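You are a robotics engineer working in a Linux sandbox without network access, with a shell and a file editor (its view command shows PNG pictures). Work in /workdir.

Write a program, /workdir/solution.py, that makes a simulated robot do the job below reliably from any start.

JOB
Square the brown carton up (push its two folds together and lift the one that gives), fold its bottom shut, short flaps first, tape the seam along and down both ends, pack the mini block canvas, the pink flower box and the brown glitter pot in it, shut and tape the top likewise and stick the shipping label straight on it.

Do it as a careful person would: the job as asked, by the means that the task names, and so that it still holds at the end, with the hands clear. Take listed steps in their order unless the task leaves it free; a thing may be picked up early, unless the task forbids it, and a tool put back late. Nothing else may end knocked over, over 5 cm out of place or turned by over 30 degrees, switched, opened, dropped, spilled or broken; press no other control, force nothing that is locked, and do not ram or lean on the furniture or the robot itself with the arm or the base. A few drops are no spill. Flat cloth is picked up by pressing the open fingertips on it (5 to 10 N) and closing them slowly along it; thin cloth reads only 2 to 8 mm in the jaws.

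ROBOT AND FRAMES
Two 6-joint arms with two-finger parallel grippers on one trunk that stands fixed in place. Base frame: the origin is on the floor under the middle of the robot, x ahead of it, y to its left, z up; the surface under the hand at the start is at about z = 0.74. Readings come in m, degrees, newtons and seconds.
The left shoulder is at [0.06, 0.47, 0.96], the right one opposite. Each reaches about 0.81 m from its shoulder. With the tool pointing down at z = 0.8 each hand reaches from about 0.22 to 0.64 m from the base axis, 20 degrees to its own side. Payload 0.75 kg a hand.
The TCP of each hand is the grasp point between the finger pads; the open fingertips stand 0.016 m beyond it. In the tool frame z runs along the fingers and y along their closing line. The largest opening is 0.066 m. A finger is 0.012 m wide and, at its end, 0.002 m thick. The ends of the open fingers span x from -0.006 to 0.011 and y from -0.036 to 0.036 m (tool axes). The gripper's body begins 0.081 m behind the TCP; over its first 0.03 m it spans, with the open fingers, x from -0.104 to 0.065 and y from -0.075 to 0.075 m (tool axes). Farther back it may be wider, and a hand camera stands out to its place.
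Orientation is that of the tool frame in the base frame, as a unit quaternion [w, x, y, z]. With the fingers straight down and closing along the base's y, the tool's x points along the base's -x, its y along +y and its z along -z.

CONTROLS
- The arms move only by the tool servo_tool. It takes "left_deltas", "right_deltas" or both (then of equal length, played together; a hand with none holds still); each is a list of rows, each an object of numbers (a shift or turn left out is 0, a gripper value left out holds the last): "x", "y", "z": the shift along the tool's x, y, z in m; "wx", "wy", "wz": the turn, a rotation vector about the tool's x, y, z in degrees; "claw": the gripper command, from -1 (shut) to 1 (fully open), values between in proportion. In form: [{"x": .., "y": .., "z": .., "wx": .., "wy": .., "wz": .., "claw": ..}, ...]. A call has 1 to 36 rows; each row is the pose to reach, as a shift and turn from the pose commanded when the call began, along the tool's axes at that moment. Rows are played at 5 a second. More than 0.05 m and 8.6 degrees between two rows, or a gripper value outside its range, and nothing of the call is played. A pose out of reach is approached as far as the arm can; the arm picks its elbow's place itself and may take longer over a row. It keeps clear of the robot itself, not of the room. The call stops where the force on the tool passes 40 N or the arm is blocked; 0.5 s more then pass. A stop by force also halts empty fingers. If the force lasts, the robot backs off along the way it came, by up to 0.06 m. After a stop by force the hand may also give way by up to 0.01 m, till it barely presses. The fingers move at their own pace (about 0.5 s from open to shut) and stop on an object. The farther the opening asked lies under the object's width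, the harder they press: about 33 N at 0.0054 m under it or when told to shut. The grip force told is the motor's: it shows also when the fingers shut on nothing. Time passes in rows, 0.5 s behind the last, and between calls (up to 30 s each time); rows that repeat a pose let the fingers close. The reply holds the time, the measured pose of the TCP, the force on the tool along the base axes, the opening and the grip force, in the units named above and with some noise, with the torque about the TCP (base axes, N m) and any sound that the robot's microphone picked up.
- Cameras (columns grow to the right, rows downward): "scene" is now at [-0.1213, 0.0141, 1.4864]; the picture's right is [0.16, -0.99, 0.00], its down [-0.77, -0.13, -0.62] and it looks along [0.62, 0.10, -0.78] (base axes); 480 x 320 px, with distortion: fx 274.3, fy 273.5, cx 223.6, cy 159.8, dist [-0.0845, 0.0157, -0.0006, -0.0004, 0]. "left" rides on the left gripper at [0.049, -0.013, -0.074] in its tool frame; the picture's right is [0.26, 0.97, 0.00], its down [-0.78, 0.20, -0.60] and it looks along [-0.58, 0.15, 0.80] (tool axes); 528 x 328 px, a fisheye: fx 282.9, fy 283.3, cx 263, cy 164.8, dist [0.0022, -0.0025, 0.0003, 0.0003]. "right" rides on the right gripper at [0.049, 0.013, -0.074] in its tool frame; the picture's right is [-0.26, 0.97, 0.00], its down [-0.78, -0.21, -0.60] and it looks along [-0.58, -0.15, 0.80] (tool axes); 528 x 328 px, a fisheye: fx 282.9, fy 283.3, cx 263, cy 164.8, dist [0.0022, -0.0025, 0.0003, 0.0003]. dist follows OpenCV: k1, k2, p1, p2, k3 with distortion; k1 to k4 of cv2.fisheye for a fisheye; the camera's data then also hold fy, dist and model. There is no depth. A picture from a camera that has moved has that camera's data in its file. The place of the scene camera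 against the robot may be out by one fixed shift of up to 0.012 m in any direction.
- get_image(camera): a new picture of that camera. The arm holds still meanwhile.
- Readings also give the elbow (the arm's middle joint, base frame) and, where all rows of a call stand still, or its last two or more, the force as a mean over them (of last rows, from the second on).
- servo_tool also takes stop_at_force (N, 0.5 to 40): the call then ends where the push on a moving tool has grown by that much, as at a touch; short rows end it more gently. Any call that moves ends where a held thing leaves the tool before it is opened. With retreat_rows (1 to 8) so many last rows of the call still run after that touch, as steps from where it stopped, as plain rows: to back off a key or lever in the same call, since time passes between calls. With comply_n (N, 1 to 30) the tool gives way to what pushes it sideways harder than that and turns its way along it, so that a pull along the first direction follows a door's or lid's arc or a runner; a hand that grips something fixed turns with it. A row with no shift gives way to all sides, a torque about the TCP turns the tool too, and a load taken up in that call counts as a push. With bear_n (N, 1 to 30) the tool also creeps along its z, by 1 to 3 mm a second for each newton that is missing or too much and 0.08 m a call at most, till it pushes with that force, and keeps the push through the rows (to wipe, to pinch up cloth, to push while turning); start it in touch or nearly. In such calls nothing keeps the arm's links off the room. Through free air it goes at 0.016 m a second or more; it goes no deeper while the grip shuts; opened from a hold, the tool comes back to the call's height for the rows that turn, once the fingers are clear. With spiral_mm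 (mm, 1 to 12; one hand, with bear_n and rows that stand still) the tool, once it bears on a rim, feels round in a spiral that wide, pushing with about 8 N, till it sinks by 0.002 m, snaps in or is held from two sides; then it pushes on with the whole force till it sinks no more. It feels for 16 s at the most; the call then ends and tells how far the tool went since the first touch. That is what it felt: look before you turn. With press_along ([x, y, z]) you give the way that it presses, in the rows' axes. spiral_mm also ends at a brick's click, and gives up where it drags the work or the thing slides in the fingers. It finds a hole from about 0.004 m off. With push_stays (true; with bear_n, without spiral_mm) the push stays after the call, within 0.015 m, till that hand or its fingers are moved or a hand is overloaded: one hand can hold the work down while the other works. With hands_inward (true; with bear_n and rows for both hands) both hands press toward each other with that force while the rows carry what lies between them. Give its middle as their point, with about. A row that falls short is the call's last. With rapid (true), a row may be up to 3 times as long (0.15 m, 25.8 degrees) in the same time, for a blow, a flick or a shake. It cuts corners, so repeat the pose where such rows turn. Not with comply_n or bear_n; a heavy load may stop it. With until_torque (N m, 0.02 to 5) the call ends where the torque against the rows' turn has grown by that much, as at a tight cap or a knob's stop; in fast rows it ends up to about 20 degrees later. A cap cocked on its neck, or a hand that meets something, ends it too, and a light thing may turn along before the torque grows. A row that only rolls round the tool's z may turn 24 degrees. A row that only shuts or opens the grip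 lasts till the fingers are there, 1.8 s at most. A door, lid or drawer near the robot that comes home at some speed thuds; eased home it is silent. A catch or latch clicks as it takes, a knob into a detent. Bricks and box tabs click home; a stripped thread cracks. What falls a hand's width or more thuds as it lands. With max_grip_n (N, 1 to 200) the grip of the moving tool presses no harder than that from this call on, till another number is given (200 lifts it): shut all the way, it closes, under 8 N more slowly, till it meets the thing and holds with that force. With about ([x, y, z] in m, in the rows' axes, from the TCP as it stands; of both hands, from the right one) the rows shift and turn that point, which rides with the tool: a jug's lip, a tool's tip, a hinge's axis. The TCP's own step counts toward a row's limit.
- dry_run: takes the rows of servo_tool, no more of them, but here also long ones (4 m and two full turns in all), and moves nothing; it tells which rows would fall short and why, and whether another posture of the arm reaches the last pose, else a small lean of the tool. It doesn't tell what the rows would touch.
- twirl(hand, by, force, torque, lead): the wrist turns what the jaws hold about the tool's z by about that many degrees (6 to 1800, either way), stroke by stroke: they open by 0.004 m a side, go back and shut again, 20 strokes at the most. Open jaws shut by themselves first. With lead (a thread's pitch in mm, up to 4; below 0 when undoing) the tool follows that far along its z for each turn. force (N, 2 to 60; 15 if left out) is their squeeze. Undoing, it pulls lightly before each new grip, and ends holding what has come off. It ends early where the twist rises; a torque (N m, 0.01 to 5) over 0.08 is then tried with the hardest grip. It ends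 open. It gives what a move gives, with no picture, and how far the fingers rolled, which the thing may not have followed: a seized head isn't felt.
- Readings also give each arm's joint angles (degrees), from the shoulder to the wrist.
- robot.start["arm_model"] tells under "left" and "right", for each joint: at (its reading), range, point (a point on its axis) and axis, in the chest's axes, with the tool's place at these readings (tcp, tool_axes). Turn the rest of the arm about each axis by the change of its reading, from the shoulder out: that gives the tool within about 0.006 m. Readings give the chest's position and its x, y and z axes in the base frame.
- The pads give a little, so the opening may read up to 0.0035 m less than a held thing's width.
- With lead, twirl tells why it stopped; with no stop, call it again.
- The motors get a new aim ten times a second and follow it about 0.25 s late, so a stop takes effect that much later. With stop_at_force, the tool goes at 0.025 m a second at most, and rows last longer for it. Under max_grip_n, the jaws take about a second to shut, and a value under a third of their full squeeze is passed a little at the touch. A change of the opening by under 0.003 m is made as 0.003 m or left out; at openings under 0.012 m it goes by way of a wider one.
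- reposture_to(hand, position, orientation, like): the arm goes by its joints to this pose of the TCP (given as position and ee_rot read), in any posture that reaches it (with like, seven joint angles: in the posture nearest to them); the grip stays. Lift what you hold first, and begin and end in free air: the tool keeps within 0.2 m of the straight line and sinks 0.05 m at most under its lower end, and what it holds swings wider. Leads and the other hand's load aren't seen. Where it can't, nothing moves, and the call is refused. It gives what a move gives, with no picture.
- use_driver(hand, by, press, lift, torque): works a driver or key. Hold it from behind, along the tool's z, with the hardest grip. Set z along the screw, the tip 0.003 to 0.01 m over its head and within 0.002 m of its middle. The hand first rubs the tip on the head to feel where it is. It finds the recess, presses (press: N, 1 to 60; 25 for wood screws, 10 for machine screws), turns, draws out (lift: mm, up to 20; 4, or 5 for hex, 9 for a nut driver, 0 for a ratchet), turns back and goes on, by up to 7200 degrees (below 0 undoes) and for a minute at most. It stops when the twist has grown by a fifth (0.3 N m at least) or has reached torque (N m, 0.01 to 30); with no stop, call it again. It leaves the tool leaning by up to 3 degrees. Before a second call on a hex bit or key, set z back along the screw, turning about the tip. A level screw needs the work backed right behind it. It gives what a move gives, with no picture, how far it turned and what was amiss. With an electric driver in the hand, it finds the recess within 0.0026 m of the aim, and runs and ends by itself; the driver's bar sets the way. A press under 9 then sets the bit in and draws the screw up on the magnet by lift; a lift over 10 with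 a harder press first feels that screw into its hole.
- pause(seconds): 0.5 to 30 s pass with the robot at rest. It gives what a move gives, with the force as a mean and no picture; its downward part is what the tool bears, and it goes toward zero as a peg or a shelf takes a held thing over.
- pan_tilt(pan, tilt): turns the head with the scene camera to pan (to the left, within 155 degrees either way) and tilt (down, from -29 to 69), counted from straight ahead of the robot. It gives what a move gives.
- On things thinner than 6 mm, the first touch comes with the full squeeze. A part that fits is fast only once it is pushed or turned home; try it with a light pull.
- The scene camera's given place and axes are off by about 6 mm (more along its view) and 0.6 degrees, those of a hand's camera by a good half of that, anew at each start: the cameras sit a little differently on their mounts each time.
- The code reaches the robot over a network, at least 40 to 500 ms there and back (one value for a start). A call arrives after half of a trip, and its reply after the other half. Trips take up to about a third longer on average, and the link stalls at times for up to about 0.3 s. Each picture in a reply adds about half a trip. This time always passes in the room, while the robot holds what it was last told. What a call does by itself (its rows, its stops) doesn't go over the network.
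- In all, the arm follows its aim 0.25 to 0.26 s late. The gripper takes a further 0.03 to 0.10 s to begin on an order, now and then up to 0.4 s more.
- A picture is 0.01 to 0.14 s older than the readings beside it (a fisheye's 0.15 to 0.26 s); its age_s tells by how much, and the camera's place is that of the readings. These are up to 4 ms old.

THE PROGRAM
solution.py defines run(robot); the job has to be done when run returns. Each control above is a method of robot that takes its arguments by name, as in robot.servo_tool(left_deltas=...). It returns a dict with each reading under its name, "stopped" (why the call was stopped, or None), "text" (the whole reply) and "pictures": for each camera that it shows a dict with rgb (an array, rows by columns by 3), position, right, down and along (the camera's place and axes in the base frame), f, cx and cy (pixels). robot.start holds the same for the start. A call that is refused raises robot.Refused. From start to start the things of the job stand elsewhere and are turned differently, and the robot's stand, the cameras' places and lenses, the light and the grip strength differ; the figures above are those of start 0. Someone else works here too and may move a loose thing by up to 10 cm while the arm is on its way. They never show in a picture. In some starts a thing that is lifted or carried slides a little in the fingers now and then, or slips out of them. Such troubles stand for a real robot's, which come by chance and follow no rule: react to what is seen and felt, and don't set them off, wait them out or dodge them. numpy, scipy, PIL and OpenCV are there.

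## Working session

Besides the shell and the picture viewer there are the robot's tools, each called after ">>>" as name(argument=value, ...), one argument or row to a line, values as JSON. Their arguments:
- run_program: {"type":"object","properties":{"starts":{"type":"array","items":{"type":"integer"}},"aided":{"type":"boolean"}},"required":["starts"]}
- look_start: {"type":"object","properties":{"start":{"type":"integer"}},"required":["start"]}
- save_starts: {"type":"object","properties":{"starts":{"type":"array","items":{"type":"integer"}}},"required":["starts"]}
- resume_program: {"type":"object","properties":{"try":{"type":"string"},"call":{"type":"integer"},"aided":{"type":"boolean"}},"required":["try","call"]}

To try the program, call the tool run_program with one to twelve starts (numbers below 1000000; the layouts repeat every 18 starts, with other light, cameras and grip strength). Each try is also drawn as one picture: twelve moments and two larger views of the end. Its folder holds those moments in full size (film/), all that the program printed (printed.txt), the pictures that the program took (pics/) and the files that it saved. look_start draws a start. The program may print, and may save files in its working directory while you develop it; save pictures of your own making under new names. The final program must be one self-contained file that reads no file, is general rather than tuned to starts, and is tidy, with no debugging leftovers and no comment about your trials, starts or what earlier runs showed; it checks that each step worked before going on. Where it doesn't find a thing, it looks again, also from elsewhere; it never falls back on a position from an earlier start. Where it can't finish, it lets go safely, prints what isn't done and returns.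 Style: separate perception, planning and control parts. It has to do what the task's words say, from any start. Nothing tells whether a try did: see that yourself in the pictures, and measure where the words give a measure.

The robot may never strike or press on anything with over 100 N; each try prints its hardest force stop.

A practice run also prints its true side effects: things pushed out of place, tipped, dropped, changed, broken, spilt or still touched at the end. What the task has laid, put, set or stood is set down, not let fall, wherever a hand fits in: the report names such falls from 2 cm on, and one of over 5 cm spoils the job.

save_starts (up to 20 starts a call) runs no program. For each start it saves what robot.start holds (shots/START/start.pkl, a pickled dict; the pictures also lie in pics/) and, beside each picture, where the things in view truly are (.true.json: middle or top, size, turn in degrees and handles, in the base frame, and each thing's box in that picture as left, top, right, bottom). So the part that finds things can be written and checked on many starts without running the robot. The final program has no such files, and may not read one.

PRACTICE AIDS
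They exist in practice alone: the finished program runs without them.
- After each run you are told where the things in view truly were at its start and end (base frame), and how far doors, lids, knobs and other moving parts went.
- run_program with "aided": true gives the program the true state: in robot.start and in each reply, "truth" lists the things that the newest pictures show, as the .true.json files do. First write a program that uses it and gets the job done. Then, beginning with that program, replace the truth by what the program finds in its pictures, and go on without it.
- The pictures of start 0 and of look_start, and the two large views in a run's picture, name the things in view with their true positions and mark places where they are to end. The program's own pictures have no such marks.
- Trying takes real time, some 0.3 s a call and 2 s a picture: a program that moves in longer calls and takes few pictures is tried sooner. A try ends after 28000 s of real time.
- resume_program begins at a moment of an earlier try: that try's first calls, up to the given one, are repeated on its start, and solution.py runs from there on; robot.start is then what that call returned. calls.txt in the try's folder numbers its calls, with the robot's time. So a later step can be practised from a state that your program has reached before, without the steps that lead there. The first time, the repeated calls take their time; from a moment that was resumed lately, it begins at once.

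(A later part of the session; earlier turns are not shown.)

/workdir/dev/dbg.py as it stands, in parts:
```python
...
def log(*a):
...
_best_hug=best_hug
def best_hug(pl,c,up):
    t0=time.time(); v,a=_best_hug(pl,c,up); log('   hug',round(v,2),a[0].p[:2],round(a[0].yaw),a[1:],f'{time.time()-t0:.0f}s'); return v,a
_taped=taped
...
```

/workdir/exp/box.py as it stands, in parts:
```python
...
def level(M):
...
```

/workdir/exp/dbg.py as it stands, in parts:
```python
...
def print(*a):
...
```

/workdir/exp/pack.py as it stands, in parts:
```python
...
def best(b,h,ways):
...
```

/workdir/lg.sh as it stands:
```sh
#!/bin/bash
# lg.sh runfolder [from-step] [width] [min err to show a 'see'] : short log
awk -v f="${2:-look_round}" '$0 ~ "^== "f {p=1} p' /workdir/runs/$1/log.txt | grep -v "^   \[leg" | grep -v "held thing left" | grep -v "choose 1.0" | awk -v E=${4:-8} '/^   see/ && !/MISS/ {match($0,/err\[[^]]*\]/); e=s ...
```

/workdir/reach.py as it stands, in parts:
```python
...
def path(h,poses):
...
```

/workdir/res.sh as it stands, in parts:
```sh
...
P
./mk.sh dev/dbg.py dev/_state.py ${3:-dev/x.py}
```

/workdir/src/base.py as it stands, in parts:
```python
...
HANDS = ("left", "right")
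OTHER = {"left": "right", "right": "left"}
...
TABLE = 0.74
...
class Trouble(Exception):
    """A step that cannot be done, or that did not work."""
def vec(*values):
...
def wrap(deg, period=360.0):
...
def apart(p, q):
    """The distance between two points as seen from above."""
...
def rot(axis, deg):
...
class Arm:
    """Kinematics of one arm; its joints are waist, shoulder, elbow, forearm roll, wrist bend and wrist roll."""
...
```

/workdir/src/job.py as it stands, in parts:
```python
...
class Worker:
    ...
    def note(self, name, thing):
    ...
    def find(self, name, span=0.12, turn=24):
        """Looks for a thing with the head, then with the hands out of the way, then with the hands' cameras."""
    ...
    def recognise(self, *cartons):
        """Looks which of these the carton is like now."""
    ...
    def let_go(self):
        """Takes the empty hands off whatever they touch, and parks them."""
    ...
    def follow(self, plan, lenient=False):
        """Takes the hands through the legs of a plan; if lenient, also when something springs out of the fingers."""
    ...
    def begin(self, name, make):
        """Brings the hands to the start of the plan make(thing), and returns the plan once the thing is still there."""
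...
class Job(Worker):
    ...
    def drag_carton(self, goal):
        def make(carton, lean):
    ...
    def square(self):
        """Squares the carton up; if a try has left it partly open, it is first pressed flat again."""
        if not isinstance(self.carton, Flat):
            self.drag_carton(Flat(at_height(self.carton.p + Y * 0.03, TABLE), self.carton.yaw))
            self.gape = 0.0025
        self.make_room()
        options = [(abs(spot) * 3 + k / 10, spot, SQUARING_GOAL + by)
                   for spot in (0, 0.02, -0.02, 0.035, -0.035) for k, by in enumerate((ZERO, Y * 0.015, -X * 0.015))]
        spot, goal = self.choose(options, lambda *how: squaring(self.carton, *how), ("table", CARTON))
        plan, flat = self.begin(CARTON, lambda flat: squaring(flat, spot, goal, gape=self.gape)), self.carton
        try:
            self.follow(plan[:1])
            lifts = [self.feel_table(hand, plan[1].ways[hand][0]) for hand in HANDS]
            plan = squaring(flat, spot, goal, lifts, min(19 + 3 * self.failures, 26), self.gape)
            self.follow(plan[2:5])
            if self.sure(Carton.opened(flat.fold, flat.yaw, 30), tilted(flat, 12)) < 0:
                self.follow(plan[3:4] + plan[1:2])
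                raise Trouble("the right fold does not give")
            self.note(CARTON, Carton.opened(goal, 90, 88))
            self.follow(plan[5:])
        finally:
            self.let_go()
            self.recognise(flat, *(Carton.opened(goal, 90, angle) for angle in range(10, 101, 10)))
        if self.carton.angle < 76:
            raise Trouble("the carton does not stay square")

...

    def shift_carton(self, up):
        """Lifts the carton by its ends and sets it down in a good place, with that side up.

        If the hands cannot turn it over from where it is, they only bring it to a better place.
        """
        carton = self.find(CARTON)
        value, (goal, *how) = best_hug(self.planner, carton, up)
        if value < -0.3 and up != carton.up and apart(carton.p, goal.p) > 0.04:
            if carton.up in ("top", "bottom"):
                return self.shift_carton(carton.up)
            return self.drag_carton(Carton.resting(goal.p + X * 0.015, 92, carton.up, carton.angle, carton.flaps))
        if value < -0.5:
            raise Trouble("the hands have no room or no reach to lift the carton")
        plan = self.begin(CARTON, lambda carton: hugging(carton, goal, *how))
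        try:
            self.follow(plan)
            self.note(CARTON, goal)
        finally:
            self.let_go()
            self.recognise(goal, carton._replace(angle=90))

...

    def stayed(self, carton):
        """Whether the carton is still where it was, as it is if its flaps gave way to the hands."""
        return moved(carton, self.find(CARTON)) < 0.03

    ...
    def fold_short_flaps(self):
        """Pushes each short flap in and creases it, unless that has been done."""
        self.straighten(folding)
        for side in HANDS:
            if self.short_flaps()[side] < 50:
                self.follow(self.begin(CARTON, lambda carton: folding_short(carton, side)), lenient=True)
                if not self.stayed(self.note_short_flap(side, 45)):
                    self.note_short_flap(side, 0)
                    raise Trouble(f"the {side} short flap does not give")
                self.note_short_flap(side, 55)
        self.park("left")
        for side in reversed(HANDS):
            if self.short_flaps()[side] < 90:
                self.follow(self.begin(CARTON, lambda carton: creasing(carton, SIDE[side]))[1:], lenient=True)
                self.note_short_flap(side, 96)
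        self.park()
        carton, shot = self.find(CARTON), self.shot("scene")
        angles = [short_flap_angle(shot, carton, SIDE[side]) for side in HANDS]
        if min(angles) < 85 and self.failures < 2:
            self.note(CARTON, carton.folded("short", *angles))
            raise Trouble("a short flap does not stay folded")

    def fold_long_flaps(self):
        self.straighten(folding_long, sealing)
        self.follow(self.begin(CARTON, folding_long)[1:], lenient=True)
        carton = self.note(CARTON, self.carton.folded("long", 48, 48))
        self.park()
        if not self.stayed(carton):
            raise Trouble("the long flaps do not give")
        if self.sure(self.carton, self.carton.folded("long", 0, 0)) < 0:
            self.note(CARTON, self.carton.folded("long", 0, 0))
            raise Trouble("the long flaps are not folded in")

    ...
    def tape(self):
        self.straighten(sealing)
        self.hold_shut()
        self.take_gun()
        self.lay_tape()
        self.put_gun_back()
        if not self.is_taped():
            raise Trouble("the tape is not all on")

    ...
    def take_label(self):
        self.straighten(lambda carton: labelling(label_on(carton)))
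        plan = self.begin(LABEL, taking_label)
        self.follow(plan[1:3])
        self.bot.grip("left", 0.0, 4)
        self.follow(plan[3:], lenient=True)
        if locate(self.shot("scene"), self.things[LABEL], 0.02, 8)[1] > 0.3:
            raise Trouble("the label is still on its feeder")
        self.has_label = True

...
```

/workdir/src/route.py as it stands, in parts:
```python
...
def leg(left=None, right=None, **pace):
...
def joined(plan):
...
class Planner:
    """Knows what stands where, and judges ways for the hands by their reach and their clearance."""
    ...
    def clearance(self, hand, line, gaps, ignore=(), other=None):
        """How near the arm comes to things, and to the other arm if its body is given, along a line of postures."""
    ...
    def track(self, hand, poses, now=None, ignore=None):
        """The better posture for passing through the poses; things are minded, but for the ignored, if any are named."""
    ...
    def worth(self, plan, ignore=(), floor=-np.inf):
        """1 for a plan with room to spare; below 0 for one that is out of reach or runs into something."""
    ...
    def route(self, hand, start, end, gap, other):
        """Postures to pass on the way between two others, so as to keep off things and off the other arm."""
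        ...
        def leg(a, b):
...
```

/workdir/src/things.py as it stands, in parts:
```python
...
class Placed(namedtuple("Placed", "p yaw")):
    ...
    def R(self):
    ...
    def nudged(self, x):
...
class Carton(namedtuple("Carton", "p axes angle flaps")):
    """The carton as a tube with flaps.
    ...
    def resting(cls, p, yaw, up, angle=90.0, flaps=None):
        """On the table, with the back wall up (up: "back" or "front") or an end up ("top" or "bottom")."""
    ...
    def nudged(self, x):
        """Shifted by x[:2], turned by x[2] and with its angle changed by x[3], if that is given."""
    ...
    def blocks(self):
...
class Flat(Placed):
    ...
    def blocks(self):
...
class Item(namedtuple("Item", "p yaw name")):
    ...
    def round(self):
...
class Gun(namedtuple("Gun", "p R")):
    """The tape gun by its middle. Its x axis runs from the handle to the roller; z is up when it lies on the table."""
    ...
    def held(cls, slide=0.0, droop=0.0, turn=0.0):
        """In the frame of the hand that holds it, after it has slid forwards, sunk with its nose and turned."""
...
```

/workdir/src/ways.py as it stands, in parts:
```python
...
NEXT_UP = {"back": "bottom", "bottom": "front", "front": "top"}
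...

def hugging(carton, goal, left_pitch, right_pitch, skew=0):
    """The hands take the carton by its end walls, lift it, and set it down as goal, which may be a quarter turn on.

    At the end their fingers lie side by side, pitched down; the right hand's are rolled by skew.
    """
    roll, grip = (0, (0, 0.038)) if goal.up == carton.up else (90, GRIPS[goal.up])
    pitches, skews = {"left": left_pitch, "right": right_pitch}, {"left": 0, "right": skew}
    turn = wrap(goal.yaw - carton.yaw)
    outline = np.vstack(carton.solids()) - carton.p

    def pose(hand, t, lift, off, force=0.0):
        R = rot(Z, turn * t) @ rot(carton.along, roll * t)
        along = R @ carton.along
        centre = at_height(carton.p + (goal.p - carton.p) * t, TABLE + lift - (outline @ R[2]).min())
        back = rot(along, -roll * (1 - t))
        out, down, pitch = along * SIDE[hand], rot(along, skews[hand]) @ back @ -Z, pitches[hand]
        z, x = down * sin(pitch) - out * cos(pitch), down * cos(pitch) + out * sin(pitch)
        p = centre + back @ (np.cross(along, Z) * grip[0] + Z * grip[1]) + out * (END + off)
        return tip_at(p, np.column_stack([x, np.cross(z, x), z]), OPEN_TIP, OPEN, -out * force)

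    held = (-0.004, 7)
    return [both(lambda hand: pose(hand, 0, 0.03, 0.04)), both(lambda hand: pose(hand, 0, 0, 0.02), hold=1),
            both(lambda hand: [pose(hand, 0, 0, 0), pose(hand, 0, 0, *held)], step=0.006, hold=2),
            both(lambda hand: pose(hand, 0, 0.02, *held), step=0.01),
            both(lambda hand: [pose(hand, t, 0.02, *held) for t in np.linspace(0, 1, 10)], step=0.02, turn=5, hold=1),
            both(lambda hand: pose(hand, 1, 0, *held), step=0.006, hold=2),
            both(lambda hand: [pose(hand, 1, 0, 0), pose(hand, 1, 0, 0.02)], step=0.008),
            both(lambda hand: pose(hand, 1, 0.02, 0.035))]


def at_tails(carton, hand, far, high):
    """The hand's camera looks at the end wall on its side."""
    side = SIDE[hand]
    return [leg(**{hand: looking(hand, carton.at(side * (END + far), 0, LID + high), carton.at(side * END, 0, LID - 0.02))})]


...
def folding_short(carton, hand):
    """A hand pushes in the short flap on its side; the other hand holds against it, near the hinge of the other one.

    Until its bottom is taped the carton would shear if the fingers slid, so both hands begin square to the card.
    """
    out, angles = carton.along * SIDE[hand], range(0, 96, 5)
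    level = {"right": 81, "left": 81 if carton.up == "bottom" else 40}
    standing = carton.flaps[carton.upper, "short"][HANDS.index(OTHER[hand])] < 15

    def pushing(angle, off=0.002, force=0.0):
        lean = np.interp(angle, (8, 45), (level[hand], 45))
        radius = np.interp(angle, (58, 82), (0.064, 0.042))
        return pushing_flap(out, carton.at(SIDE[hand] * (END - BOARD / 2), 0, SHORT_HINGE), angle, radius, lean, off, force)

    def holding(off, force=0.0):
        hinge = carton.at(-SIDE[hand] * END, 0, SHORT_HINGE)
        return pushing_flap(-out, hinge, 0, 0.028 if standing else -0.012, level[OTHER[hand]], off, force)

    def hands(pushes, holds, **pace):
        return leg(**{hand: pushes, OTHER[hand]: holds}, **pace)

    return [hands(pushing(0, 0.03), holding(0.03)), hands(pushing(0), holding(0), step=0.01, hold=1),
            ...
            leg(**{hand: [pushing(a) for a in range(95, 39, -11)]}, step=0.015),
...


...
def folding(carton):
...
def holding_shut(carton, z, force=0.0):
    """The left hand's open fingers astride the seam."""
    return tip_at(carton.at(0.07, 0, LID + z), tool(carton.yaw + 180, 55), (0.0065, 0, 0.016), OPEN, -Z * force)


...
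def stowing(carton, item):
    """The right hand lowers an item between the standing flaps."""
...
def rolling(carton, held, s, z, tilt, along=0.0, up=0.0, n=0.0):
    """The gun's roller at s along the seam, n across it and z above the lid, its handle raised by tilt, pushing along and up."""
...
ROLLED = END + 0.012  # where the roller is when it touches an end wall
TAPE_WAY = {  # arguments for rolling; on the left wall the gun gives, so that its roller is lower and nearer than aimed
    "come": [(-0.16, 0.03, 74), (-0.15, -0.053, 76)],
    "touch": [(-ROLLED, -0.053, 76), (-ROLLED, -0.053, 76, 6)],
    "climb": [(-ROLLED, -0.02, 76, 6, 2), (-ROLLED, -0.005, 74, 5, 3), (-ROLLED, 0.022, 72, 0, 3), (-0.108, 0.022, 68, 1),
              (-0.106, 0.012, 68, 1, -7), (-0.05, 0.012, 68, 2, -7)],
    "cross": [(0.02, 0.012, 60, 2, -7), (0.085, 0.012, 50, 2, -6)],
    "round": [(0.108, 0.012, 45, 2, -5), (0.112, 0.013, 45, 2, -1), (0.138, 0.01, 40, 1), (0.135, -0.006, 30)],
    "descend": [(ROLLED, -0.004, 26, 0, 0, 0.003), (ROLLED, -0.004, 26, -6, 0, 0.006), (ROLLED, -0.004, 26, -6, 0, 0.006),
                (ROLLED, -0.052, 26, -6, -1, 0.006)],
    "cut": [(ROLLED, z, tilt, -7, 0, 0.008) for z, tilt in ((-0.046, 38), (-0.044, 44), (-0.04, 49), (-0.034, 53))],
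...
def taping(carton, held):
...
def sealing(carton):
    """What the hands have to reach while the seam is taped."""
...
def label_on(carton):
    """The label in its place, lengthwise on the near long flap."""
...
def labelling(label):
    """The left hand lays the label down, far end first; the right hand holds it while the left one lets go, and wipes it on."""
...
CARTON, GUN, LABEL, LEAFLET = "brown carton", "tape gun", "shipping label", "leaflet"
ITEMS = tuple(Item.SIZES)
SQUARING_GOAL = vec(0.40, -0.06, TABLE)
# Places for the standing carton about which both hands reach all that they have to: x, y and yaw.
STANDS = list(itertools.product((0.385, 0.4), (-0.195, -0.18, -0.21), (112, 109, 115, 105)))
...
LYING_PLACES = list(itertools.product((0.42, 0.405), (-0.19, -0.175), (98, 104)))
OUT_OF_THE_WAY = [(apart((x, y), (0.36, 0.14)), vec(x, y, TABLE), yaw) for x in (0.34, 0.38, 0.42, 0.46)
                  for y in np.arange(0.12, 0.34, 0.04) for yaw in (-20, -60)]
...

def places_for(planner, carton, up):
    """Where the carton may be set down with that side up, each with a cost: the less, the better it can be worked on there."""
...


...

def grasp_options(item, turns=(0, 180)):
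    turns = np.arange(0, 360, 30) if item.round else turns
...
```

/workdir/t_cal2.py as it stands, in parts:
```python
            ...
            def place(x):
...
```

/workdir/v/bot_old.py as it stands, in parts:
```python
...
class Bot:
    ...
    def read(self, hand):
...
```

View /workdir/runs/102_start1/film.png

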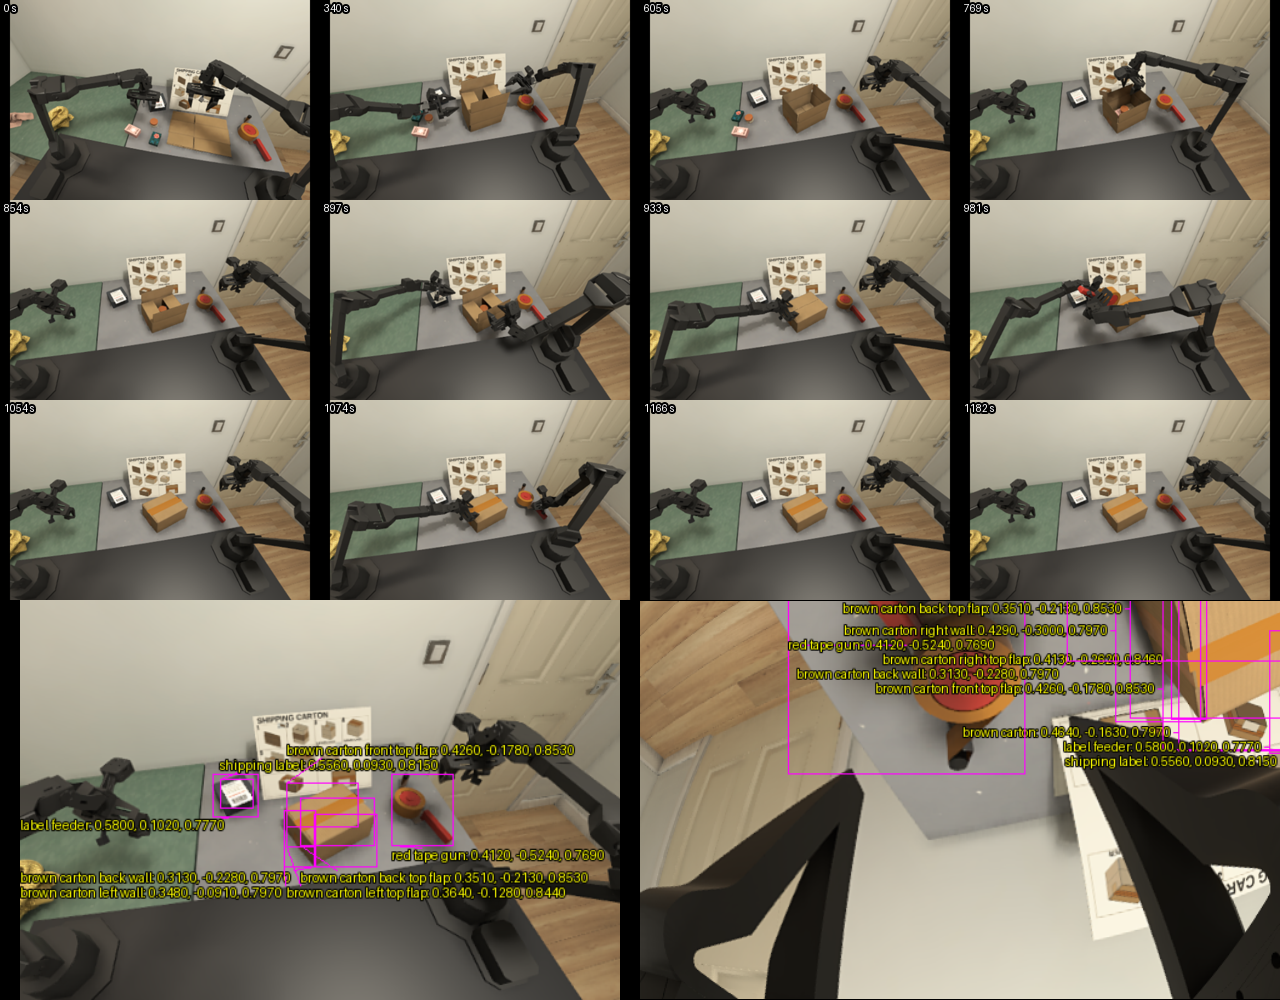

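```bash
cd /workdir
cat > t_st.py <<'E'
import pickle,os,sys
os.system('cd /workdir; cat src/base.py src/things.py src/sight.py src/route.py src/ways.py src/bot.py src/job.py > /tmp/sol.py'); sys.path.insert(0,'/tmp')
from sol import *
import sol as S
np.set_printoptions(precision=3,suppress=True,linewidth=200)
def load(run,tag):
    d=pickle.load(open(f'/workdir/runs/{run}/state_{tag}.pkl','rb'))
    W={n:getattr(S,v[1])(*v[2]) for n,v in d['vars']['things'].items()}
    pl=Planner({h:Arm(h,e) for h,e in d['arms'].items()})
    for n,t in W.items():
        if n in d['obst']: pl.things[n]=t.blocks()
    return W,pl
def why(pl,plan,ignore=(),hands=HANDS):
    o=''
    for h,P in joined(plan).items():
        if h not in hands: continue
        t=pl.track(h,P); J=np.array(t.joints); a=pl.arms[h]
        m=np.minimum(J-a.offset-a.LOW,a.HIGH-J+a.offset); i,k=np.unravel_index(m.argmin(),m.shape)
        c={n:[pl.clearance(h,[q],P[0].gap or .02,[m for m in pl.things if m!=n]) for q in J] for n in pl.things if n not in ignore}; n=min(c,key=lambda n:min(c[n]))
        o+=f' | {h[0]} m{t.margin:.0f} j{k}={J[i,k]:.0f}@{i/len(J):.2f} c{min(c[n])*1000:.0f} {n[-6:]}@{np.argmin(c[n])/len(J):.2f}'
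    return o
E
cat > /tmp/t.py <<'E'
import sys; sys.path.insert(0,'/workdir')
from t_st import *
W,pl=load('102_start1','tape2'); c=W[CARTON]
for k,way in TAPE_WAY.items():
    P=[rolling(c,Gun.held(),*p) for p in way]
    allp=joined(taping(c,Gun.held()))['right']
    print(k,why(pl,[leg(right=P)],(CARTON,GUN)),P[-1].p, P[-1].p-P[-1].R[:,2]*.2)
for r in ('102_start0','102_start1'):
  W,pl=load(r,'turn_up_top'); c=W[CARTON]; print(c.p,c.yaw)
  for g in (98,104):
   for how in ((6,10,0),(6,16,0),(6,10,-90)):
    print(g,how,why(pl,hugging(c,Carton.resting(vec(.42,-.19,0),g,'front',90,c.flaps),*how),(CARTON,)))
E
python3 /tmp/t.py; python3 calls.py 102_start1 524 533; sed -n '/^class Arm/,/def chain/p' src/base.py
```

```text
come  | r m15 j5=-155@0.00 c150 atform@0.83 [ 0.448 -0.32   0.988] [ 0.285 -0.355  1.099]
touch  | r m44 j2=134@0.00 c145 atform@0.00 [ 0.438 -0.297  0.988] [ 0.276 -0.332  1.099]
climb  | r m34 j5=-136@0.30 c172 atform@0.00 [ 0.401 -0.203  1.049] [ 0.233 -0.225  1.155]
cross  | r m40 j1=24@0.83 c149 atform@0.83 [ 0.33  -0.029  1.029] [ 0.151 -0.021  1.117]
round  | r m17 j1=53@0.88 c87 atform@0.88 [0.293 0.063 0.97 ] [0.104 0.094 1.028]
descend  | r m11 j1=59@0.83 c29 atform@0.83 [0.299 0.064 0.914] [0.109 0.098 0.964]
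cut  | r m24 j1=46@0.00 c71 atform@0.00 [0.326 0.004 0.987] [0.148 0.007 1.079]
leave  | r m27 j1=43@0.00 c89 atform@0.00 [ 0.423 -0.26   1.095] [ 0.253 -0.276  1.199]
[ 0.388 -0.194  0.875] 116.52382908196844
98 (6, 10, 0)  | l m21 j1=49@0.87 c7 atform@0.00 | r m-4 j4=-107@0.00 c51 pe gun@0.92
98 (6, 16, 0)  | l m21 j1=49@0.87 c7 atform@0.00 | r m-1 j4=-103@0.00 c54 pe gun@0.03
98 (6, 10, -90)  | l m21 j1=49@0.87 c7 atform@0.00 | r m8 j4=120@0.00 c-12 table@0.05
104 (6, 10, 0)  | l m23 j1=47@0.87 c7 atform@0.00 | r m-4 j4=-107@0.00 c41 pe gun@0.92
104 (6, 16, 0)  | l m23 j1=47@0.87 c7 atform@0.00 | r m-1 j4=-103@0.00 c46 pe gun@0.92
104 (6, 10, -90)  | l m23 j1=47@0.87 c7 atform@0.00 | r m8 j4=120@0.00 c-12 table@0.05
[ 0.391 -0.206  0.875] 118.09839584990209
98 (6, 10, 0)  | l m20 j1=50@0.87 c4 atform@0.00 | r m-3 j4=-109@0.00 c6 pe gun@0.05
98 (6, 16, 0)  | l m20 j1=50@0.87 c4 atform@0.00 | r m0 j4=-105@0.00 c6 pe gun@0.05
98 (6, 10, -90)  | l m20 j1=50@0.87 c4 atform@0.00 | r m4 j4=122@0.00 c-17 pe gun@0.00
104 (6, 10, 0)  | l m22 j1=48@0.87 c4 atform@0.00 | r m-3 j4=-109@0.00 c6 pe gun@0.05
104 (6, 16, 0)  | l m22 j1=48@0.87 c4 atform@0.00 | r m0 j4=-105@0.00 c6 pe gun@0.05
104 (6, 10, -90)  | l m22 j1=48@0.87 c4 atform@0.00 | r m4 j4=122@0.00 c-17 pe gun@0.00
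524 980.9 l [424 -100 900] F[-13 12 2] q[44 57 48 64 57 -89] g0 r [330 -25 1029] F[-1 -12 1] q[79 24 85 -68 74 -126] g22 
526 984.1 l [424 -101 871] F[-9 10 26] q[45 59 49 66 56 -93] g0 r [330 -25 1029] F[-1 -10 2] q[79 24 85 -68 74 -126] g22 
527 989.9 l [424 -101 871] F[-9 10 26] q[45 59 49 66 56 -93] g0 r [296 62 976] F[-1 -18 -2] q[85 53 50 -74 92 -147] g22  heard: rip
528 993.7 l [426 -100 871] F[-3 4 25] q[44 59 49 66 56 -93] g0 r [318 50 928] F[-1 0 8] q[83 60 49 -78 94 -154] g24  heard: rip
529 996.2 l [426 -100 871] F[-2 2 26] q[44 59 49 66 56 -93] g0 r [329 24 961] F[1 18 -3] q[81 46 64 -73 87 -142] g24  heard: rip
530 998.0 l [426 -100 871] F[-2 2 25] q[44 59 49 66 56 -93] g0 r [336 10 976] F[3 17 -2] q[80 40 70 -72 83 -137] g24 
531 999.8 l [424 -101 871] F[-3 3 24] q[45 59 49 66 56 -93] g0 r [344 -5 989] F[2 16 -1] q[78 35 75 -70 80 -134] g24 
532 1001.4 l [424 -101 871] F[-3 3 25] q[45 59 49 66 56 -93] g0 r [348 -17 998] F[3 14 -2] q[77 31 80 -69 77 -131] g24  heard: rip
533 1008.2 l [424 -101 871] F[-3 3 27] q[45 59 49 66 56 -93] g0 r [410 -222 1108] F[5 9 -2] q[53 -11 112 -58 49 -139] g22  heard: rip, snap
class Arm:
    """Kinematics of one arm; its joints are waist, shoulder, elbow, forearm roll, wrist bend and wrist roll."""
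    UPPER, FORE, HAND = vec(0.05955, 0, 0.3), 0.3, 0.1998
    LOW = vec(-175, -104, 2, -175, -105, -175)
    HIGH = vec(175, 70, 178, 175, 126, 175)
    TOOL = np.array([[0, 0, 1.0], [0, 1, 0], [-1, 0, 0]])

    def __init__(self, hand, error=np.zeros(15)):
        """error: true joint angles less their readings, the shoulder's shift, and the camera's shift and turn."""
        self.hand, self.side = hand, SIDE[hand]
        self.shoulder = vec(0.06, 0.47 * self.side, 0.96) + error[6:9]
        self.offset, self.mount = error[:6], error[9:]

    def chain(self, q):
```

```bash
cd /workdir && python3 -c "
import cv2,glob
im=cv2.imread(glob.glob('runs/102_start1/film/*981s.png')[0]); print(im.shape); h,w=im.shape[:2]
cv2.imwrite('v/a.png',cv2.resize(im[int(h*.25):int(h*.8),int(w*.22):int(w*.78)],None,fx=3.5*480/w,fy=3.5*480/w,interpolation=cv2.INTER_CUBIC))"; sed -n '/^class Gun/,/^class [A-Z]/p' src/things.py
```

```text
(400, 640, 3)
class Gun(namedtuple("Gun", "p R")):
    """The tape gun by its middle. Its x axis runs from the handle to the roller; z is up when it lies on the table."""
    LYING = TABLE + 0.029
    HANDLE = Block.spanning((-0.151, -0.029, -0.0145), (-0.023, -0.0078, 0.0135))
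    HUB, ROLL = disc(vec(0.0365, 0.008, 0.0245), 0.038), cylinder(0.036, 0.007, 0.053, -0.025, 0.025)
    ROLLER, GRIP, CENTRE = vec(0.14, -0.051, 0), vec(-0.04, -0.0184, -0.0085), vec(0.03, -0.005, 0)
    BLOCKS = (HANDLE, Block.spanning((-0.017, -0.025, -0.029), (0.089, 0.039, 0.026)),
              Block.spanning((0.004, -0.046, -0.029), (0.068, 0.06, 0.026)),
              Block.spanning((0.07, -0.064, -0.029), (0.153, -0.015, 0.026)))
    WEIGHT = 4.0
    LEAN = 35  # of the fingers on its handle, so that the handle's tail rests against the hand's camera
    colour = "red"

    @classmethod
    def lying(cls, p, yaw):
        return cls(at_height(p, cls.LYING), rot(Z, yaw))

    @property
    def yaw(self):
        return bearing(self.R[:, 0])

    def at(self, points):
        return self.p + points @ self.R.T

    def nudged(self, x):
        return Gun(self.p + vec(x[0], x[1], 0), rot(Z, x[2]) @ self.R)

    @classmethod
    def held(cls, slide=0.0, droop=0.0, turn=0.0):
        """In the frame of the hand that holds it, after it has slid forwards, sunk with its nose and turned."""
        R = tool(0, cls.LEAN + droop).T @ rot(Z, turn)
        return cls(R @ (X * slide - cls.GRIP), R)

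    def placed(self, p, R):
        return Gun(p + R @ self.p, R @ self.R)

    def solids(self):
        """Its red parts."""
        return [self.at(corners(self.HANDLE)), self.at(self.HUB)]

    def blocks(self):
        return [block.placed(self.p, self.R) for block in self.BLOCKS]


class Label(Placed):
```

View /workdir/v/a.png

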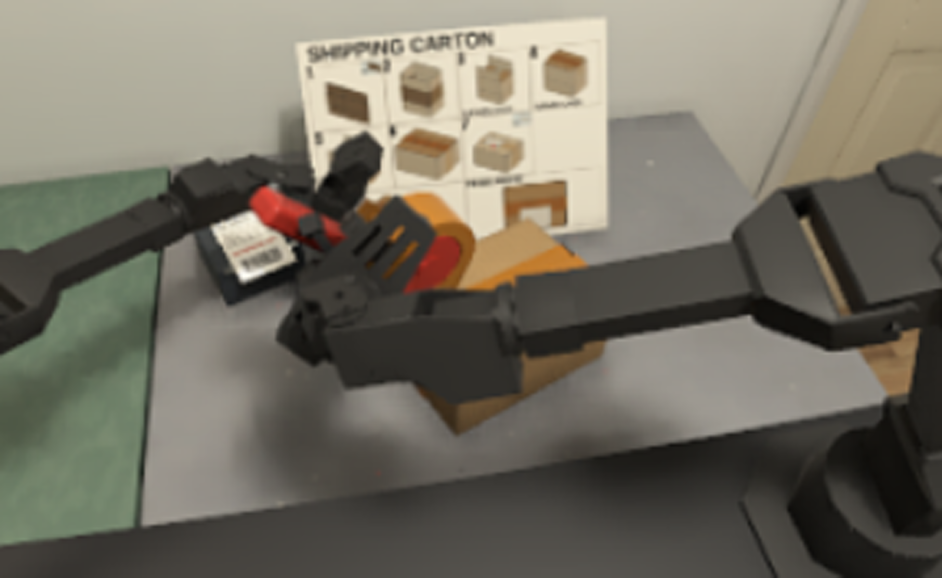

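```bash
cd /workdir && for r in 102_start0 102_start1; do ./lg.sh $r tape 150 | grep "roll \[" | head -10; echo; done
```

```text
 roll [-0.15 -0.053 76 ] -> [-150 5 -47] [0 -0 2] 
 roll [-0.126 -0.053 76 6 ] -> [-122 3 -52] [2 -4 -9] rip
 roll [-0.05 0.012 68 2 -7 ] -> [-47 1 12] [-3 -6 1] rip, rip, rip rip
 roll [0.085 0.012 50 2 -6 ] -> [90 1 11] [-0 -12 -1] rip, rip, rip, rip
 roll [0.135 -0.006 30 ] -> [133 -4 -5] [-0 -18 -6] rip
 roll [0.126 -0.052 26 -6 -1 0.006] -> [120 2 -50] [-4 6 -0] rip, rip
 roll [0.126 -0.046 38 -7 0 0.008] -> [110 4 -42] [-1 21 -6] 
 roll [0.126 -0.044 44 -7 0 0.008] -> [109 3 -41] [-0 24 -6] snap
 roll [-0.12 0.06 65 ] -> [-121 3 62] [8 8 1] 

 roll [-0.15 -0.053 76 ] -> [-150 5 -49] [-0 0 1] 
 roll [-0.126 -0.053 76 6 ] -> [-122 4 -52] [-0 -6 -6] rip
 roll [-0.05 0.012 68 2 -7 ] -> [-42 -0 10] [-2 -7 -0] rip, rip, rip rip
 roll [0.085 0.012 50 2 -6 ] -> [93 2 9] [1 -11 0] rip, rip, rip, rip
 roll [0.135 -0.006 30 ] -> [135 0 -5] [0 -18 -5] rip
 roll [0.126 -0.052 26 -6 -1 0.006] -> [126 4 -14] [-6 16 13] 
 roll [0.126 -0.046 38 -7 0 0.008] -> [108 6 -39] [-1 18 -8] rip
 roll [0.126 -0.044 44 -7 0 0.008] -> [106 6 -38] [-1 20 -6] snap
 roll [-0.12 0.06 65 ] -> [-118 2 61] [6 8 0] 
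 roll [-0.15 -0.053 76 ] -> [-150 1 -51] [1 -1 0] 
```

```bash
cd /workdir && cat > /tmp/t.py <<'E'
import sys; sys.path.insert(0,'/workdir')
from t_st import *
for r in ('102_start0','102_start1'):
  W,pl=load(r,'turn_up_top'); c=W[CARTON]; print(W[GUN].p)
  for y0 in (99,108):
   c=Carton.resting(vec(.385,-.185,0),y0,'bottom',90,c.flaps)
   for g in (98,104):
    for how in ((6,10,0),(6,10,-90)):
     print(y0,g,how,why(pl,hugging(c,Carton.resting(vec(.42,-.19,0),g,'front',90,c.flaps),*how),(CARTON,)))
  for y0 in (96,102):
   c=Carton.resting(vec(.42,-.19,0),y0,'front',90,c.flaps)
   for g in (99,112):
    for how in ((6,10,0),(6,16,0)):
     print(' top',y0,g,how,why(pl,hugging(c,Carton.resting(vec(.385,-.19,0),g,'top',90,c.flaps),*how),(CARTON,)))
E
python3 /tmp/t.py
```

```text
[ 0.531 -0.504  0.769]
99 98 (6, 10, 0)  | l m21 j1=49@0.83 c19 atform@0.07 | r m7 j4=-96@0.00 c49 atform@0.13
99 98 (6, 10, -90)  | l m21 j1=49@0.83 c19 atform@0.07 | r m20 j4=108@0.00 c-12 table@0.10
99 104 (6, 10, 0)  | l m23 j1=47@0.83 c19 atform@0.07 | r m5 j4=-98@0.97 c41 pe gun@0.90
99 104 (6, 10, -90)  | l m23 j1=47@0.83 c19 atform@0.07 | r m20 j4=108@0.00 c-12 table@0.10
108 98 (6, 10, 0)  | l m21 j1=49@0.87 c16 atform@0.05 | r m2 j4=-101@0.00 c51 pe gun@0.92
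108 98 (6, 10, -90)  | l m21 j1=49@0.87 c16 atform@0.05 | r m15 j4=113@0.00 c-12 table@0.05
108 104 (6, 10, 0)  | l m23 j1=47@0.83 c16 atform@0.07 | r m2 j4=-101@0.00 c41 pe gun@0.90
108 104 (6, 10, -90)  | l m23 j1=47@0.83 c16 atform@0.07 | r m15 j4=113@0.00 c-12 table@0.07
 top 96 99 (6, 10, 0)  | l m19 j1=51@0.83 c14 atform@0.07 | r m8 j4=-94@0.00 c36 pe gun@0.13
 top 96 99 (6, 16, 0)  | l m19 j1=51@0.83 c14 atform@0.07 | r m11 j4=-92@0.00 c38 table@0.10
 top 96 112 (6, 10, 0)  | l m20 j1=50@0.10 c14 atform@0.05 | r m1 j4=-102@0.97 c34 pe gun@0.97
 top 96 112 (6, 16, 0)  | l m20 j1=50@0.10 c14 atform@0.05 | r m4 j4=-98@0.97 c38 table@0.08
 top 102 99 (6, 10, 0)  | l m19 j1=51@0.83 c-2 atform@0.07 | r m5 j4=-98@0.00 c36 pe gun@0.13
 top 102 99 (6, 16, 0)  | l m19 j1=51@0.83 c-2 atform@0.07 | r m8 j4=-95@0.00 c36 pe gun@0.13
 top 102 112 (6, 10, 0)  | l m21 j1=49@0.10 c-2 atform@0.05 | r m1 j4=-102@0.97 c34 pe gun@0.97
 top 102 112 (6, 16, 0)  | l m21 j1=49@0.10 c-2 atform@0.05 | r m4 j4=-98@0.97 c36 pe gun@0.10
[ 0.411 -0.52   0.769]
99 98 (6, 10, 0)  | l m20 j1=50@0.83 c20 atform@0.07 | r m10 j4=-95@0.00 c24 pe gun@0.90
99 98 (6, 10, -90)  | l m20 j1=50@0.83 c20 atform@0.07 | r m18 j4=107@0.00 c-14 pe gun@0.00
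99 104 (6, 10, 0)  | l m22 j1=48@0.83 c20 atform@0.07 | r m8 j4=-97@0.97 c23 pe gun@0.90
99 104 (6, 10, -90)  | l m22 j1=48@0.83 c20 atform@0.07 | r m18 j4=107@0.00 c-14 pe gun@0.00
108 98 (6, 10, 0)  | l m20 j1=50@0.87 c16 atform@0.05 | r m5 j4=-100@0.00 c23 pe gun@0.05
108 98 (6, 10, -90)  | l m20 j1=50@0.87 c16 atform@0.05 | r m13 j4=113@0.00 c-15 pe gun@0.00
108 104 (6, 10, 0)  | l m22 j1=48@0.83 c16 atform@0.07 | r m5 j4=-100@0.00 c23 pe gun@0.07
108 104 (6, 10, -90)  | l m22 j1=48@0.83 c16 atform@0.07 | r m13 j4=113@0.00 c-15 pe gun@0.00
 top 96 99 (6, 10, 0)  | l m18 j1=52@0.83 c14 atform@0.07 | r m11 j4=-94@0.00 c6 pe gun@0.03
 top 96 99 (6, 16, 0)  | l m18 j1=52@0.83 c14 atform@0.07 | r m14 j4=-92@0.00 c12 pe gun@0.03
 top 96 112 (6, 10, 0)  | l m19 j1=51@0.10 c14 atform@0.05 | r m4 j4=-102@0.97 c6 pe gun@0.03
 top 96 112 (6, 16, 0)  | l m19 j1=51@0.10 c14 atform@0.05 | r m8 j4=-98@0.97 c12 pe gun@0.03
 top 102 99 (6, 10, 0)  | l m18 j1=52@0.83 c-3 atform@0.07 | r m8 j4=-97@0.00 c2 pe gun@0.03
 top 102 99 (6, 16, 0)  | l m18 j1=52@0.83 c-3 atform@0.07 | r m11 j4=-94@0.00 c2 pe gun@0.03
 top 102 112 (6, 10, 0)  | l m20 j1=50@0.10 c-3 atform@0.05 | r m4 j4=-102@0.97 c2 pe gun@0.03
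 top 102 112 (6, 16, 0)  | l m20 j1=50@0.10 c-3 atform@0.05 | r m8 j4=-98@0.97 c2 pe gun@0.03
```

```bash
cd /workdir && python3 - <<'E'
s=open('src/ways.py').read()
s=s.replace("def hugging(carton, goal, left_pitch, right_pitch, skew=0):","def hugging(carton, goal, left_pitch=6, right_pitch=13):")
s=s.replace("pitched down; the right hand's are rolled by skew.","pitched down.")
s=s.replace('''    pitches, skews = {"left": left_pitch, "right": right_pitch}, {"left": 0, "right": skew}
    turn = wrap(goal.yaw - carton.yaw)
''','''    pitches, turn = {"left": left_pitch, "right": right_pitch}, wrap(goal.yaw - carton.yaw)
''').replace("rot(along, skews[hand]) @ back @ -Z","back @ -Z")
s=s.replace('''def at_tails(''','''def righting(carton):
    return hugging(carton, Carton.resting(carton.p - X * 0.03, 97, "top", 90, carton.flaps))


def at_tails(''')
s=s.replace('''    Until its bottom is taped the carton would shear if the fingers slid, so both hands begin square to the card.''','''    The carton would shear or tip if the fingers slid, so both hands begin square to the card.''')
s=s.replace('''    level = {"right": 81, "left": 81 if carton.up == "bottom" else 40}
''','').replace("(level[hand], 45)","(81, 45)").replace("level[OTHER[hand]]","81")
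a=s.index("# Places for the standing carton"); b=s.index("OUT_OF_THE_WAY =")
s=s[:a]+'''# Places for the carton (x, y and yaw), and the plans that the hands have to reach there.
Site = namedtuple("Site", "places plans")
FOLDING = Site(list(itertools.product((0.385, 0.4), (-0.185, -0.17), (98, 95, 101))), [folding])
TAPING = Site(list(itertools.product((0.385, 0.4), (-0.195, -0.18, -0.21), (112, 109, 115))), [folding_long, sealing])
LYING = Site(list(itertools.product((0.42, 0.405), (-0.185, -0.17, -0.155), (94, 90, 98))), [righting])
LABELLING = Site(TAPING.places + FOLDING.places, [lambda carton: labelling(label_on(carton))])
'''+s[b:]
a=s.index('def places_for'); b=s.index('def grasp_options')
s=s[:a]+'''def suitability(planner, carton, site):
    return min(planner.worth(make(carton), (CARTON,)) for make in site.plans)


def best_hug(planner, carton, up, site):
    """How best to set the carton down at a site, with that side up: the worth, and the arguments for hugging."""
    goals = [Carton.resting(vec(x, y, 0), yaw, up, 90, carton.flaps) for x, y, yaw in site.places]
    costs = [k / 200 + 1 - suitability(planner, goal, site) for k, goal in enumerate(goals)]
    options = [(cost - min(costs) + (left + right - 16) / 25, goal, left, right)
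               for cost, goal in zip(costs, goals) for left in (6, 14)[:1 + (up == carton.up)] for right in (10, 13, 16)]
    return planner.best(options, lambda *how: hugging(carton, *how), (CARTON,))


'''+s[b:]
s=s.replace("(0.135, -0.006, 30)]","(0.136, -0.014, 30)]")
s=s.replace('''[(ROLLED, -0.004, 26, 0, 0, 0.003), (ROLLED, -0.004, 26, -6, 0, 0.006), (ROLLED, -0.004, 26, -6, 0, 0.006),
                (ROLLED, -0.052''','''[(ROLLED, -0.014, 26, 0, 0, 0.003), (ROLLED, -0.012, 26, -6, 0, 0.006), (ROLLED, -0.012, 26, -6, 0, 0.006),
                (ROLLED, -0.052''')
open('src/ways.py','w').write(s)
s=open('src/job.py').read()
a=s.index('    def shift_carton'); b=s.index('    def stayed')
s=s[:a]+'''    def shift_carton(self, up, site, least=-0.5):
        """Lifts the carton by its ends and sets it down at a site, with that side up; not if that is worth less than least."""
        carton = self.find(CARTON)
        value, (goal, *how) = best_hug(self.planner, carton, up, site)
        if value < least:
            return False
        plan = self.begin(CARTON, lambda carton: hugging(carton, goal, *how))
        try:
            self.follow(plan)
            self.note(CARTON, goal)
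        finally:
            self.let_go()
            self.recognise(goal, carton._replace(angle=90))
        return True

    def turn_over(self):
        """Gives the carton a quarter turn; if the hands hardly reach for that, they first bring it to a better place."""
        up = NEXT_UP[self.carton.up]
        site = LYING if up == "front" else FOLDING
        if self.shift_carton(up, site, 0.2):
            return
        if up == "front":
            self.shift_carton("bottom", FOLDING)
        elif apart(self.carton.p, LYING_SPOT) > 0.04:
            self.drag_carton(Carton.resting(LYING_SPOT, 92, self.carton.up, self.carton.angle, self.carton.flaps))
        if not self.shift_carton(up, site):
            raise Trouble("the hands have no room or no reach to turn the carton over")

    def turn_up(self, up):
        for _ in range(5):
            if self.carton.up != up:
                self.turn_over()
        if self.carton.up != up:
            raise Trouble("the carton does not turn over")

    def straighten(self, site):
        """Brings the carton to a site, unless the hands reach all of the site's plans where it is."""
        if suitability(self.planner, self.find(CARTON), site) < 0.2:
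            self.shift_carton(self.carton.up, site)

'''+s[b:]
s=s.replace("self.straighten(folding)","self.straighten(FOLDING)").replace("self.straighten(folding_long, sealing)","self.straighten(TAPING)").replace("self.straighten(sealing)","self.straighten(TAPING)").replace("self.straighten(lambda carton: labelling(label_on(carton)))","self.straighten(LABELLING)")
s=s.replace("self.carton.angle < 76","self.carton.angle < 68")
open('src/job.py','w').write(s)
s=open('src/ways.py').read()
s=s.replace("SQUARING_GOAL = vec(0.40, -0.06, TABLE)\n","SQUARING_GOAL, LYING_SPOT = vec(0.40, -0.06, TABLE), vec(0.41, -0.18, TABLE)\n")
open('src/ways.py','w').write(s)
s=open('dev/dbg.py').read()
s=s.replace("def best_hug(pl,c,up):","def best_hug(pl,c,up,site):").replace("_best_hug(pl,c,up); log('   hug',","_best_hug(pl,c,up,site); log('   hug',up,f'suit{suitability(pl,a[0],site):.1f}',")
open('dev/dbg.py','w').write(s)
E
cat > /tmp/t.py <<'E'
import sys; sys.path.insert(0,'/workdir')
from t_st import *
import time
for tag,up,sites in (('fold_short_flaps','bottom',(FOLDING,TAPING)),('turn_up_top','front',(LYING,)),('pack_canvas','top',(FOLDING,)),('fold_short_flaps2','top',(FOLDING,TAPING,LABELLING))):
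  W,pl=load('102_start1',tag); c=W[CARTON]
  for site in sites:
    t0=time.time(); print(tag,' '.join(f"{suitability(pl,Carton.resting(vec(x,y,0),yaw,up,90,c.flaps),site):.1f}" for x,y,yaw in site.places),f'{time.time()-t0:.1f}s')
for yaw in (95,101,112):
  g=Carton.resting(vec(.385,-.185,0),yaw,'top',90,c.flaps)
  print(yaw,*[why(pl,stowing(g,W[n]),(CARTON,)) for n in ITEMS])
print(why(pl,folding(g.nudged((0,0,-14))),(CARTON,)))
E
python3 /tmp/t.py
```

```text
fold_short_flaps 1.0 1.0 1.0 1.0 1.0 1.0 1.0 1.0 1.0 1.0 1.0 1.0 1.0s
fold_short_flaps 0.8 -0.5 1.0 0.0 -9.2 1.0 1.0 0.6 0.7 1.0 -2.3 1.0 -1.0 -9.9 1.0 0.6 -5.0 0.6 1.8s
turn_up_top 1.0 1.0 0.5 1.0 1.0 0.5 1.0 1.0 0.5 0.7 0.9 -0.2 0.7 0.9 -0.2 0.7 0.9 -0.2 0.6s
pack_canvas 1.0 1.0 1.0 1.0 1.0 1.0 1.0 1.0 1.0 1.0 1.0 1.0 0.9s
fold_short_flaps2 1.0 1.0 1.0 1.0 1.0 1.0 1.0 1.0 1.0 1.0 1.0 1.0 0.8s
fold_short_flaps2 0.8 0.3 -2.7 0.3 -4.4 0.8 0.5 0.2 -2.0 0.5 0.2 0.6 0.2 -5.2 0.6 0.1 -1.5 0.5 1.9s
fold_short_flaps2 1.0 1.0 1.0 1.0 1.0 1.0 1.0 1.0 1.0 1.0 1.0 1.0 1.0 1.0 1.0 1.0 1.0 1.0 1.0 1.0 1.0 1.0 1.0 1.0 1.0 1.0 1.0 1.0 1.0 1.0 0.9s
95  | r m30 j4=95@0.00 c28 table@0.92  | r m41 j1=26@0.92 c29 table@0.92  | r m42 j1=23@0.91 c67 table@0.91
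101  | r m27 j4=98@0.00 c28 table@0.92  | r m41 j1=27@0.92 c29 table@0.92  | r m42 j1=23@0.91 c67 table@0.91
112  | r m23 j4=102@0.00 c28 table@0.92  | r m41 j1=28@0.92 c29 table@0.92  | r m42 j1=24@0.91 c67 table@0.91
 | l m24 j1=46@0.34 c86 atform@0.98 | r m20 j5=-151@0.03 c40 pe gun@0.40
```

```bash
cd /workdir && cat > /tmp/t.py <<'E'
import sys; sys.path.insert(0,'/workdir')
from t_st import *
for tag,up in (('tape','bottom'),('tape2','top')):
  W,pl=load('102_start1',tag); c=W[CARTON]; print(up,'yaw 100..124 step 3: gun | left hold | long flaps')
  for x in (.37,.385,.4,.42):
   for y in (-.16,-.18,-.2,-.22):
    G=[Carton.resting(vec(x,y,0),yaw,up,90,c.flaps) for yaw in range(100,125,3)]
    f=lambda mk:''.join('.' if (w:=pl.worth(mk(g),None))<0 else str(min(9,int(w*10))) for g in G)
    print(x,y,f(lambda g:sealing(g)[1:]),f(lambda g:sealing(g)[:1]),f(folding_long),sep='\t')
g=Carton.resting(vec(.385,-.195,0),112,'top',90,c.flaps)
print(np.array(pl.track('right',joined(sealing(g))['right']).joints)[::4].round().astype(int))
E
python3 /tmp/t.py
```

```text
bottom yaw 100..124 step 3: gun | left hold | long flaps
0.37	-0.16	......993	999996...	999999999
0.37	-0.18	....1894.	.99999844	999999999
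0.37	-0.2	...5795..	..8999999	799999999
0.37	-0.22	..6685...	...799999	.37999999
0.385	-0.16	......971	.9999934.	999999999
0.385	-0.18	....0992.	..9999997	899999999
0.385	-0.2	...3893..	...999999	.58999999
0.385	-0.22	..4794...	....89999	...489999
0.4	-0.16	......95.	.29999862	999999999
0.4	-0.18	.....970.	..3999999	069999999
0.4	-0.2	...1981..	...299999	...599999
0.4	-0.22	..6992...	.....9999	.....9999
0.42	-0.16	......93.	...999999	.37999999
0.42	-0.18	.....94..	...099999	...479999
0.42	-0.2	....96...	.....9999	.....8999
0.42	-0.22	..5970...	......899	......994
top yaw 100..124 step 3: gun | left hold | long flaps
0.37	-0.16	.....1799	489993...	999999999
0.37	-0.18	....38990	.489999..	789999999
0.37	-0.2	...59991.	..489....	246899998
0.37	-0.22	.169992..	...37....	..2469997
0.385	-0.16	.....1696	.59999...	799999999
0.385	-0.18	....2898.	..5999999	357999999
0.385	-0.2	...4999..	...48....	.03579997
0.385	-0.22	.06999...	....4....	...027986
0.4	-0.16	.....0792	.06999...	357999999
0.4	-0.18	....2595.	..0599..9	.13579998
0.4	-0.2	...3797..	...054...	...138997
0.4	-0.22	..5998...	.....40..	.....487.
0.42	-0.16	......69.	...599999	..2469999
0.42	-0.18	....1791.	....59...	....27997
0.42	-0.2	...2893..	.....4...	.....388.
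0.42	-0.22	..4695...	......373	......44.
[[  28  -19  124  -37   24 -156]
 [  28  -13  132  -66   14 -123]
 [  33  -11  133  -80   18 -105]
 [  37  -16  126  -55   27 -134]
 [  46  -13  123  -63   36 -125]
 [  59   -5  116  -65   48 -118]
 [  70    6  104  -67   61 -117]
 [  78   20   89  -67   72 -121]
 [  82   33   72  -67   81 -129]
 [  85   46   55  -70   88 -137]
 [  86   57   47  -74   92 -144]
 [  85   55   54  -73   89 -136]
 [  82   40   70  -69   80 -124]
 [  83   39   69  -67   79 -123]
 [  82   32   72  -64   76 -122]
 [  78   19   77  -58   70 -120]
 [  73    7   87  -56   66 -124]
 [  66   -3   96  -54   61 -131]
 [  56  -11  109  -56   51 -134]]
```

```bash
cd /workdir && sed -i 's/tool(carton.yaw + 180, 55), (0.0065, 0, 0.016), OPEN/tool(min(carton.yaw + 180, 277), 52), (0.0065, 0, 0.016), OPEN/' src/ways.py && sed -i 's/for x in (.37,.385,.4,.42)/for x in (.36,.372,.385)/; s/for y in (-.16,-.18,-.2,-.22)/for y in (-.18,-.195,-.21)/; $d' /tmp/t.py && python3 /tmp/t.py; python3 - <<'E'
import json,glob
print([ [t['name'] for t in json.load(open(f))] if 0 else 0 for f in []])
E
```

```text
bottom yaw 100..124 step 3: gun | left hold | long flaps
0.36	-0.18	....2795.	599999999	999999999
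0.36	-0.195	...26881.	.79999999	999999999
0.36	-0.21	..23793..	..8999999	899999999
0.372	-0.18	....1894.	.89999999	999999999
0.372	-0.195	...0796..	..9999999	899999999
0.372	-0.21	..05881..	..1999999	269999999
0.385	-0.18	....0992.	..9999999	899999999
0.385	-0.195	....894..	..4999999	379999999
0.385	-0.21	...6970..	...699999	..4899999
top yaw 100..124 step 3: gun | left hold | long flaps
0.36	-0.18	....38992	169999999	999999999
0.36	-0.195	...38796.	.27999999	689999999
0.36	-0.21	..38999..	..3899999	257899998
0.372	-0.18	....3899.	.38999999	689999999
0.372	-0.195	...38993.	..4899999	357999999
0.372	-0.21	..38897..	..0599999	.14689997
0.385	-0.18	....2898.	..5999999	357999999
0.385	-0.195	...28991.	..0699999	.14689998
0.385	-0.21	..27994..	...269999	..0259997
[]
```

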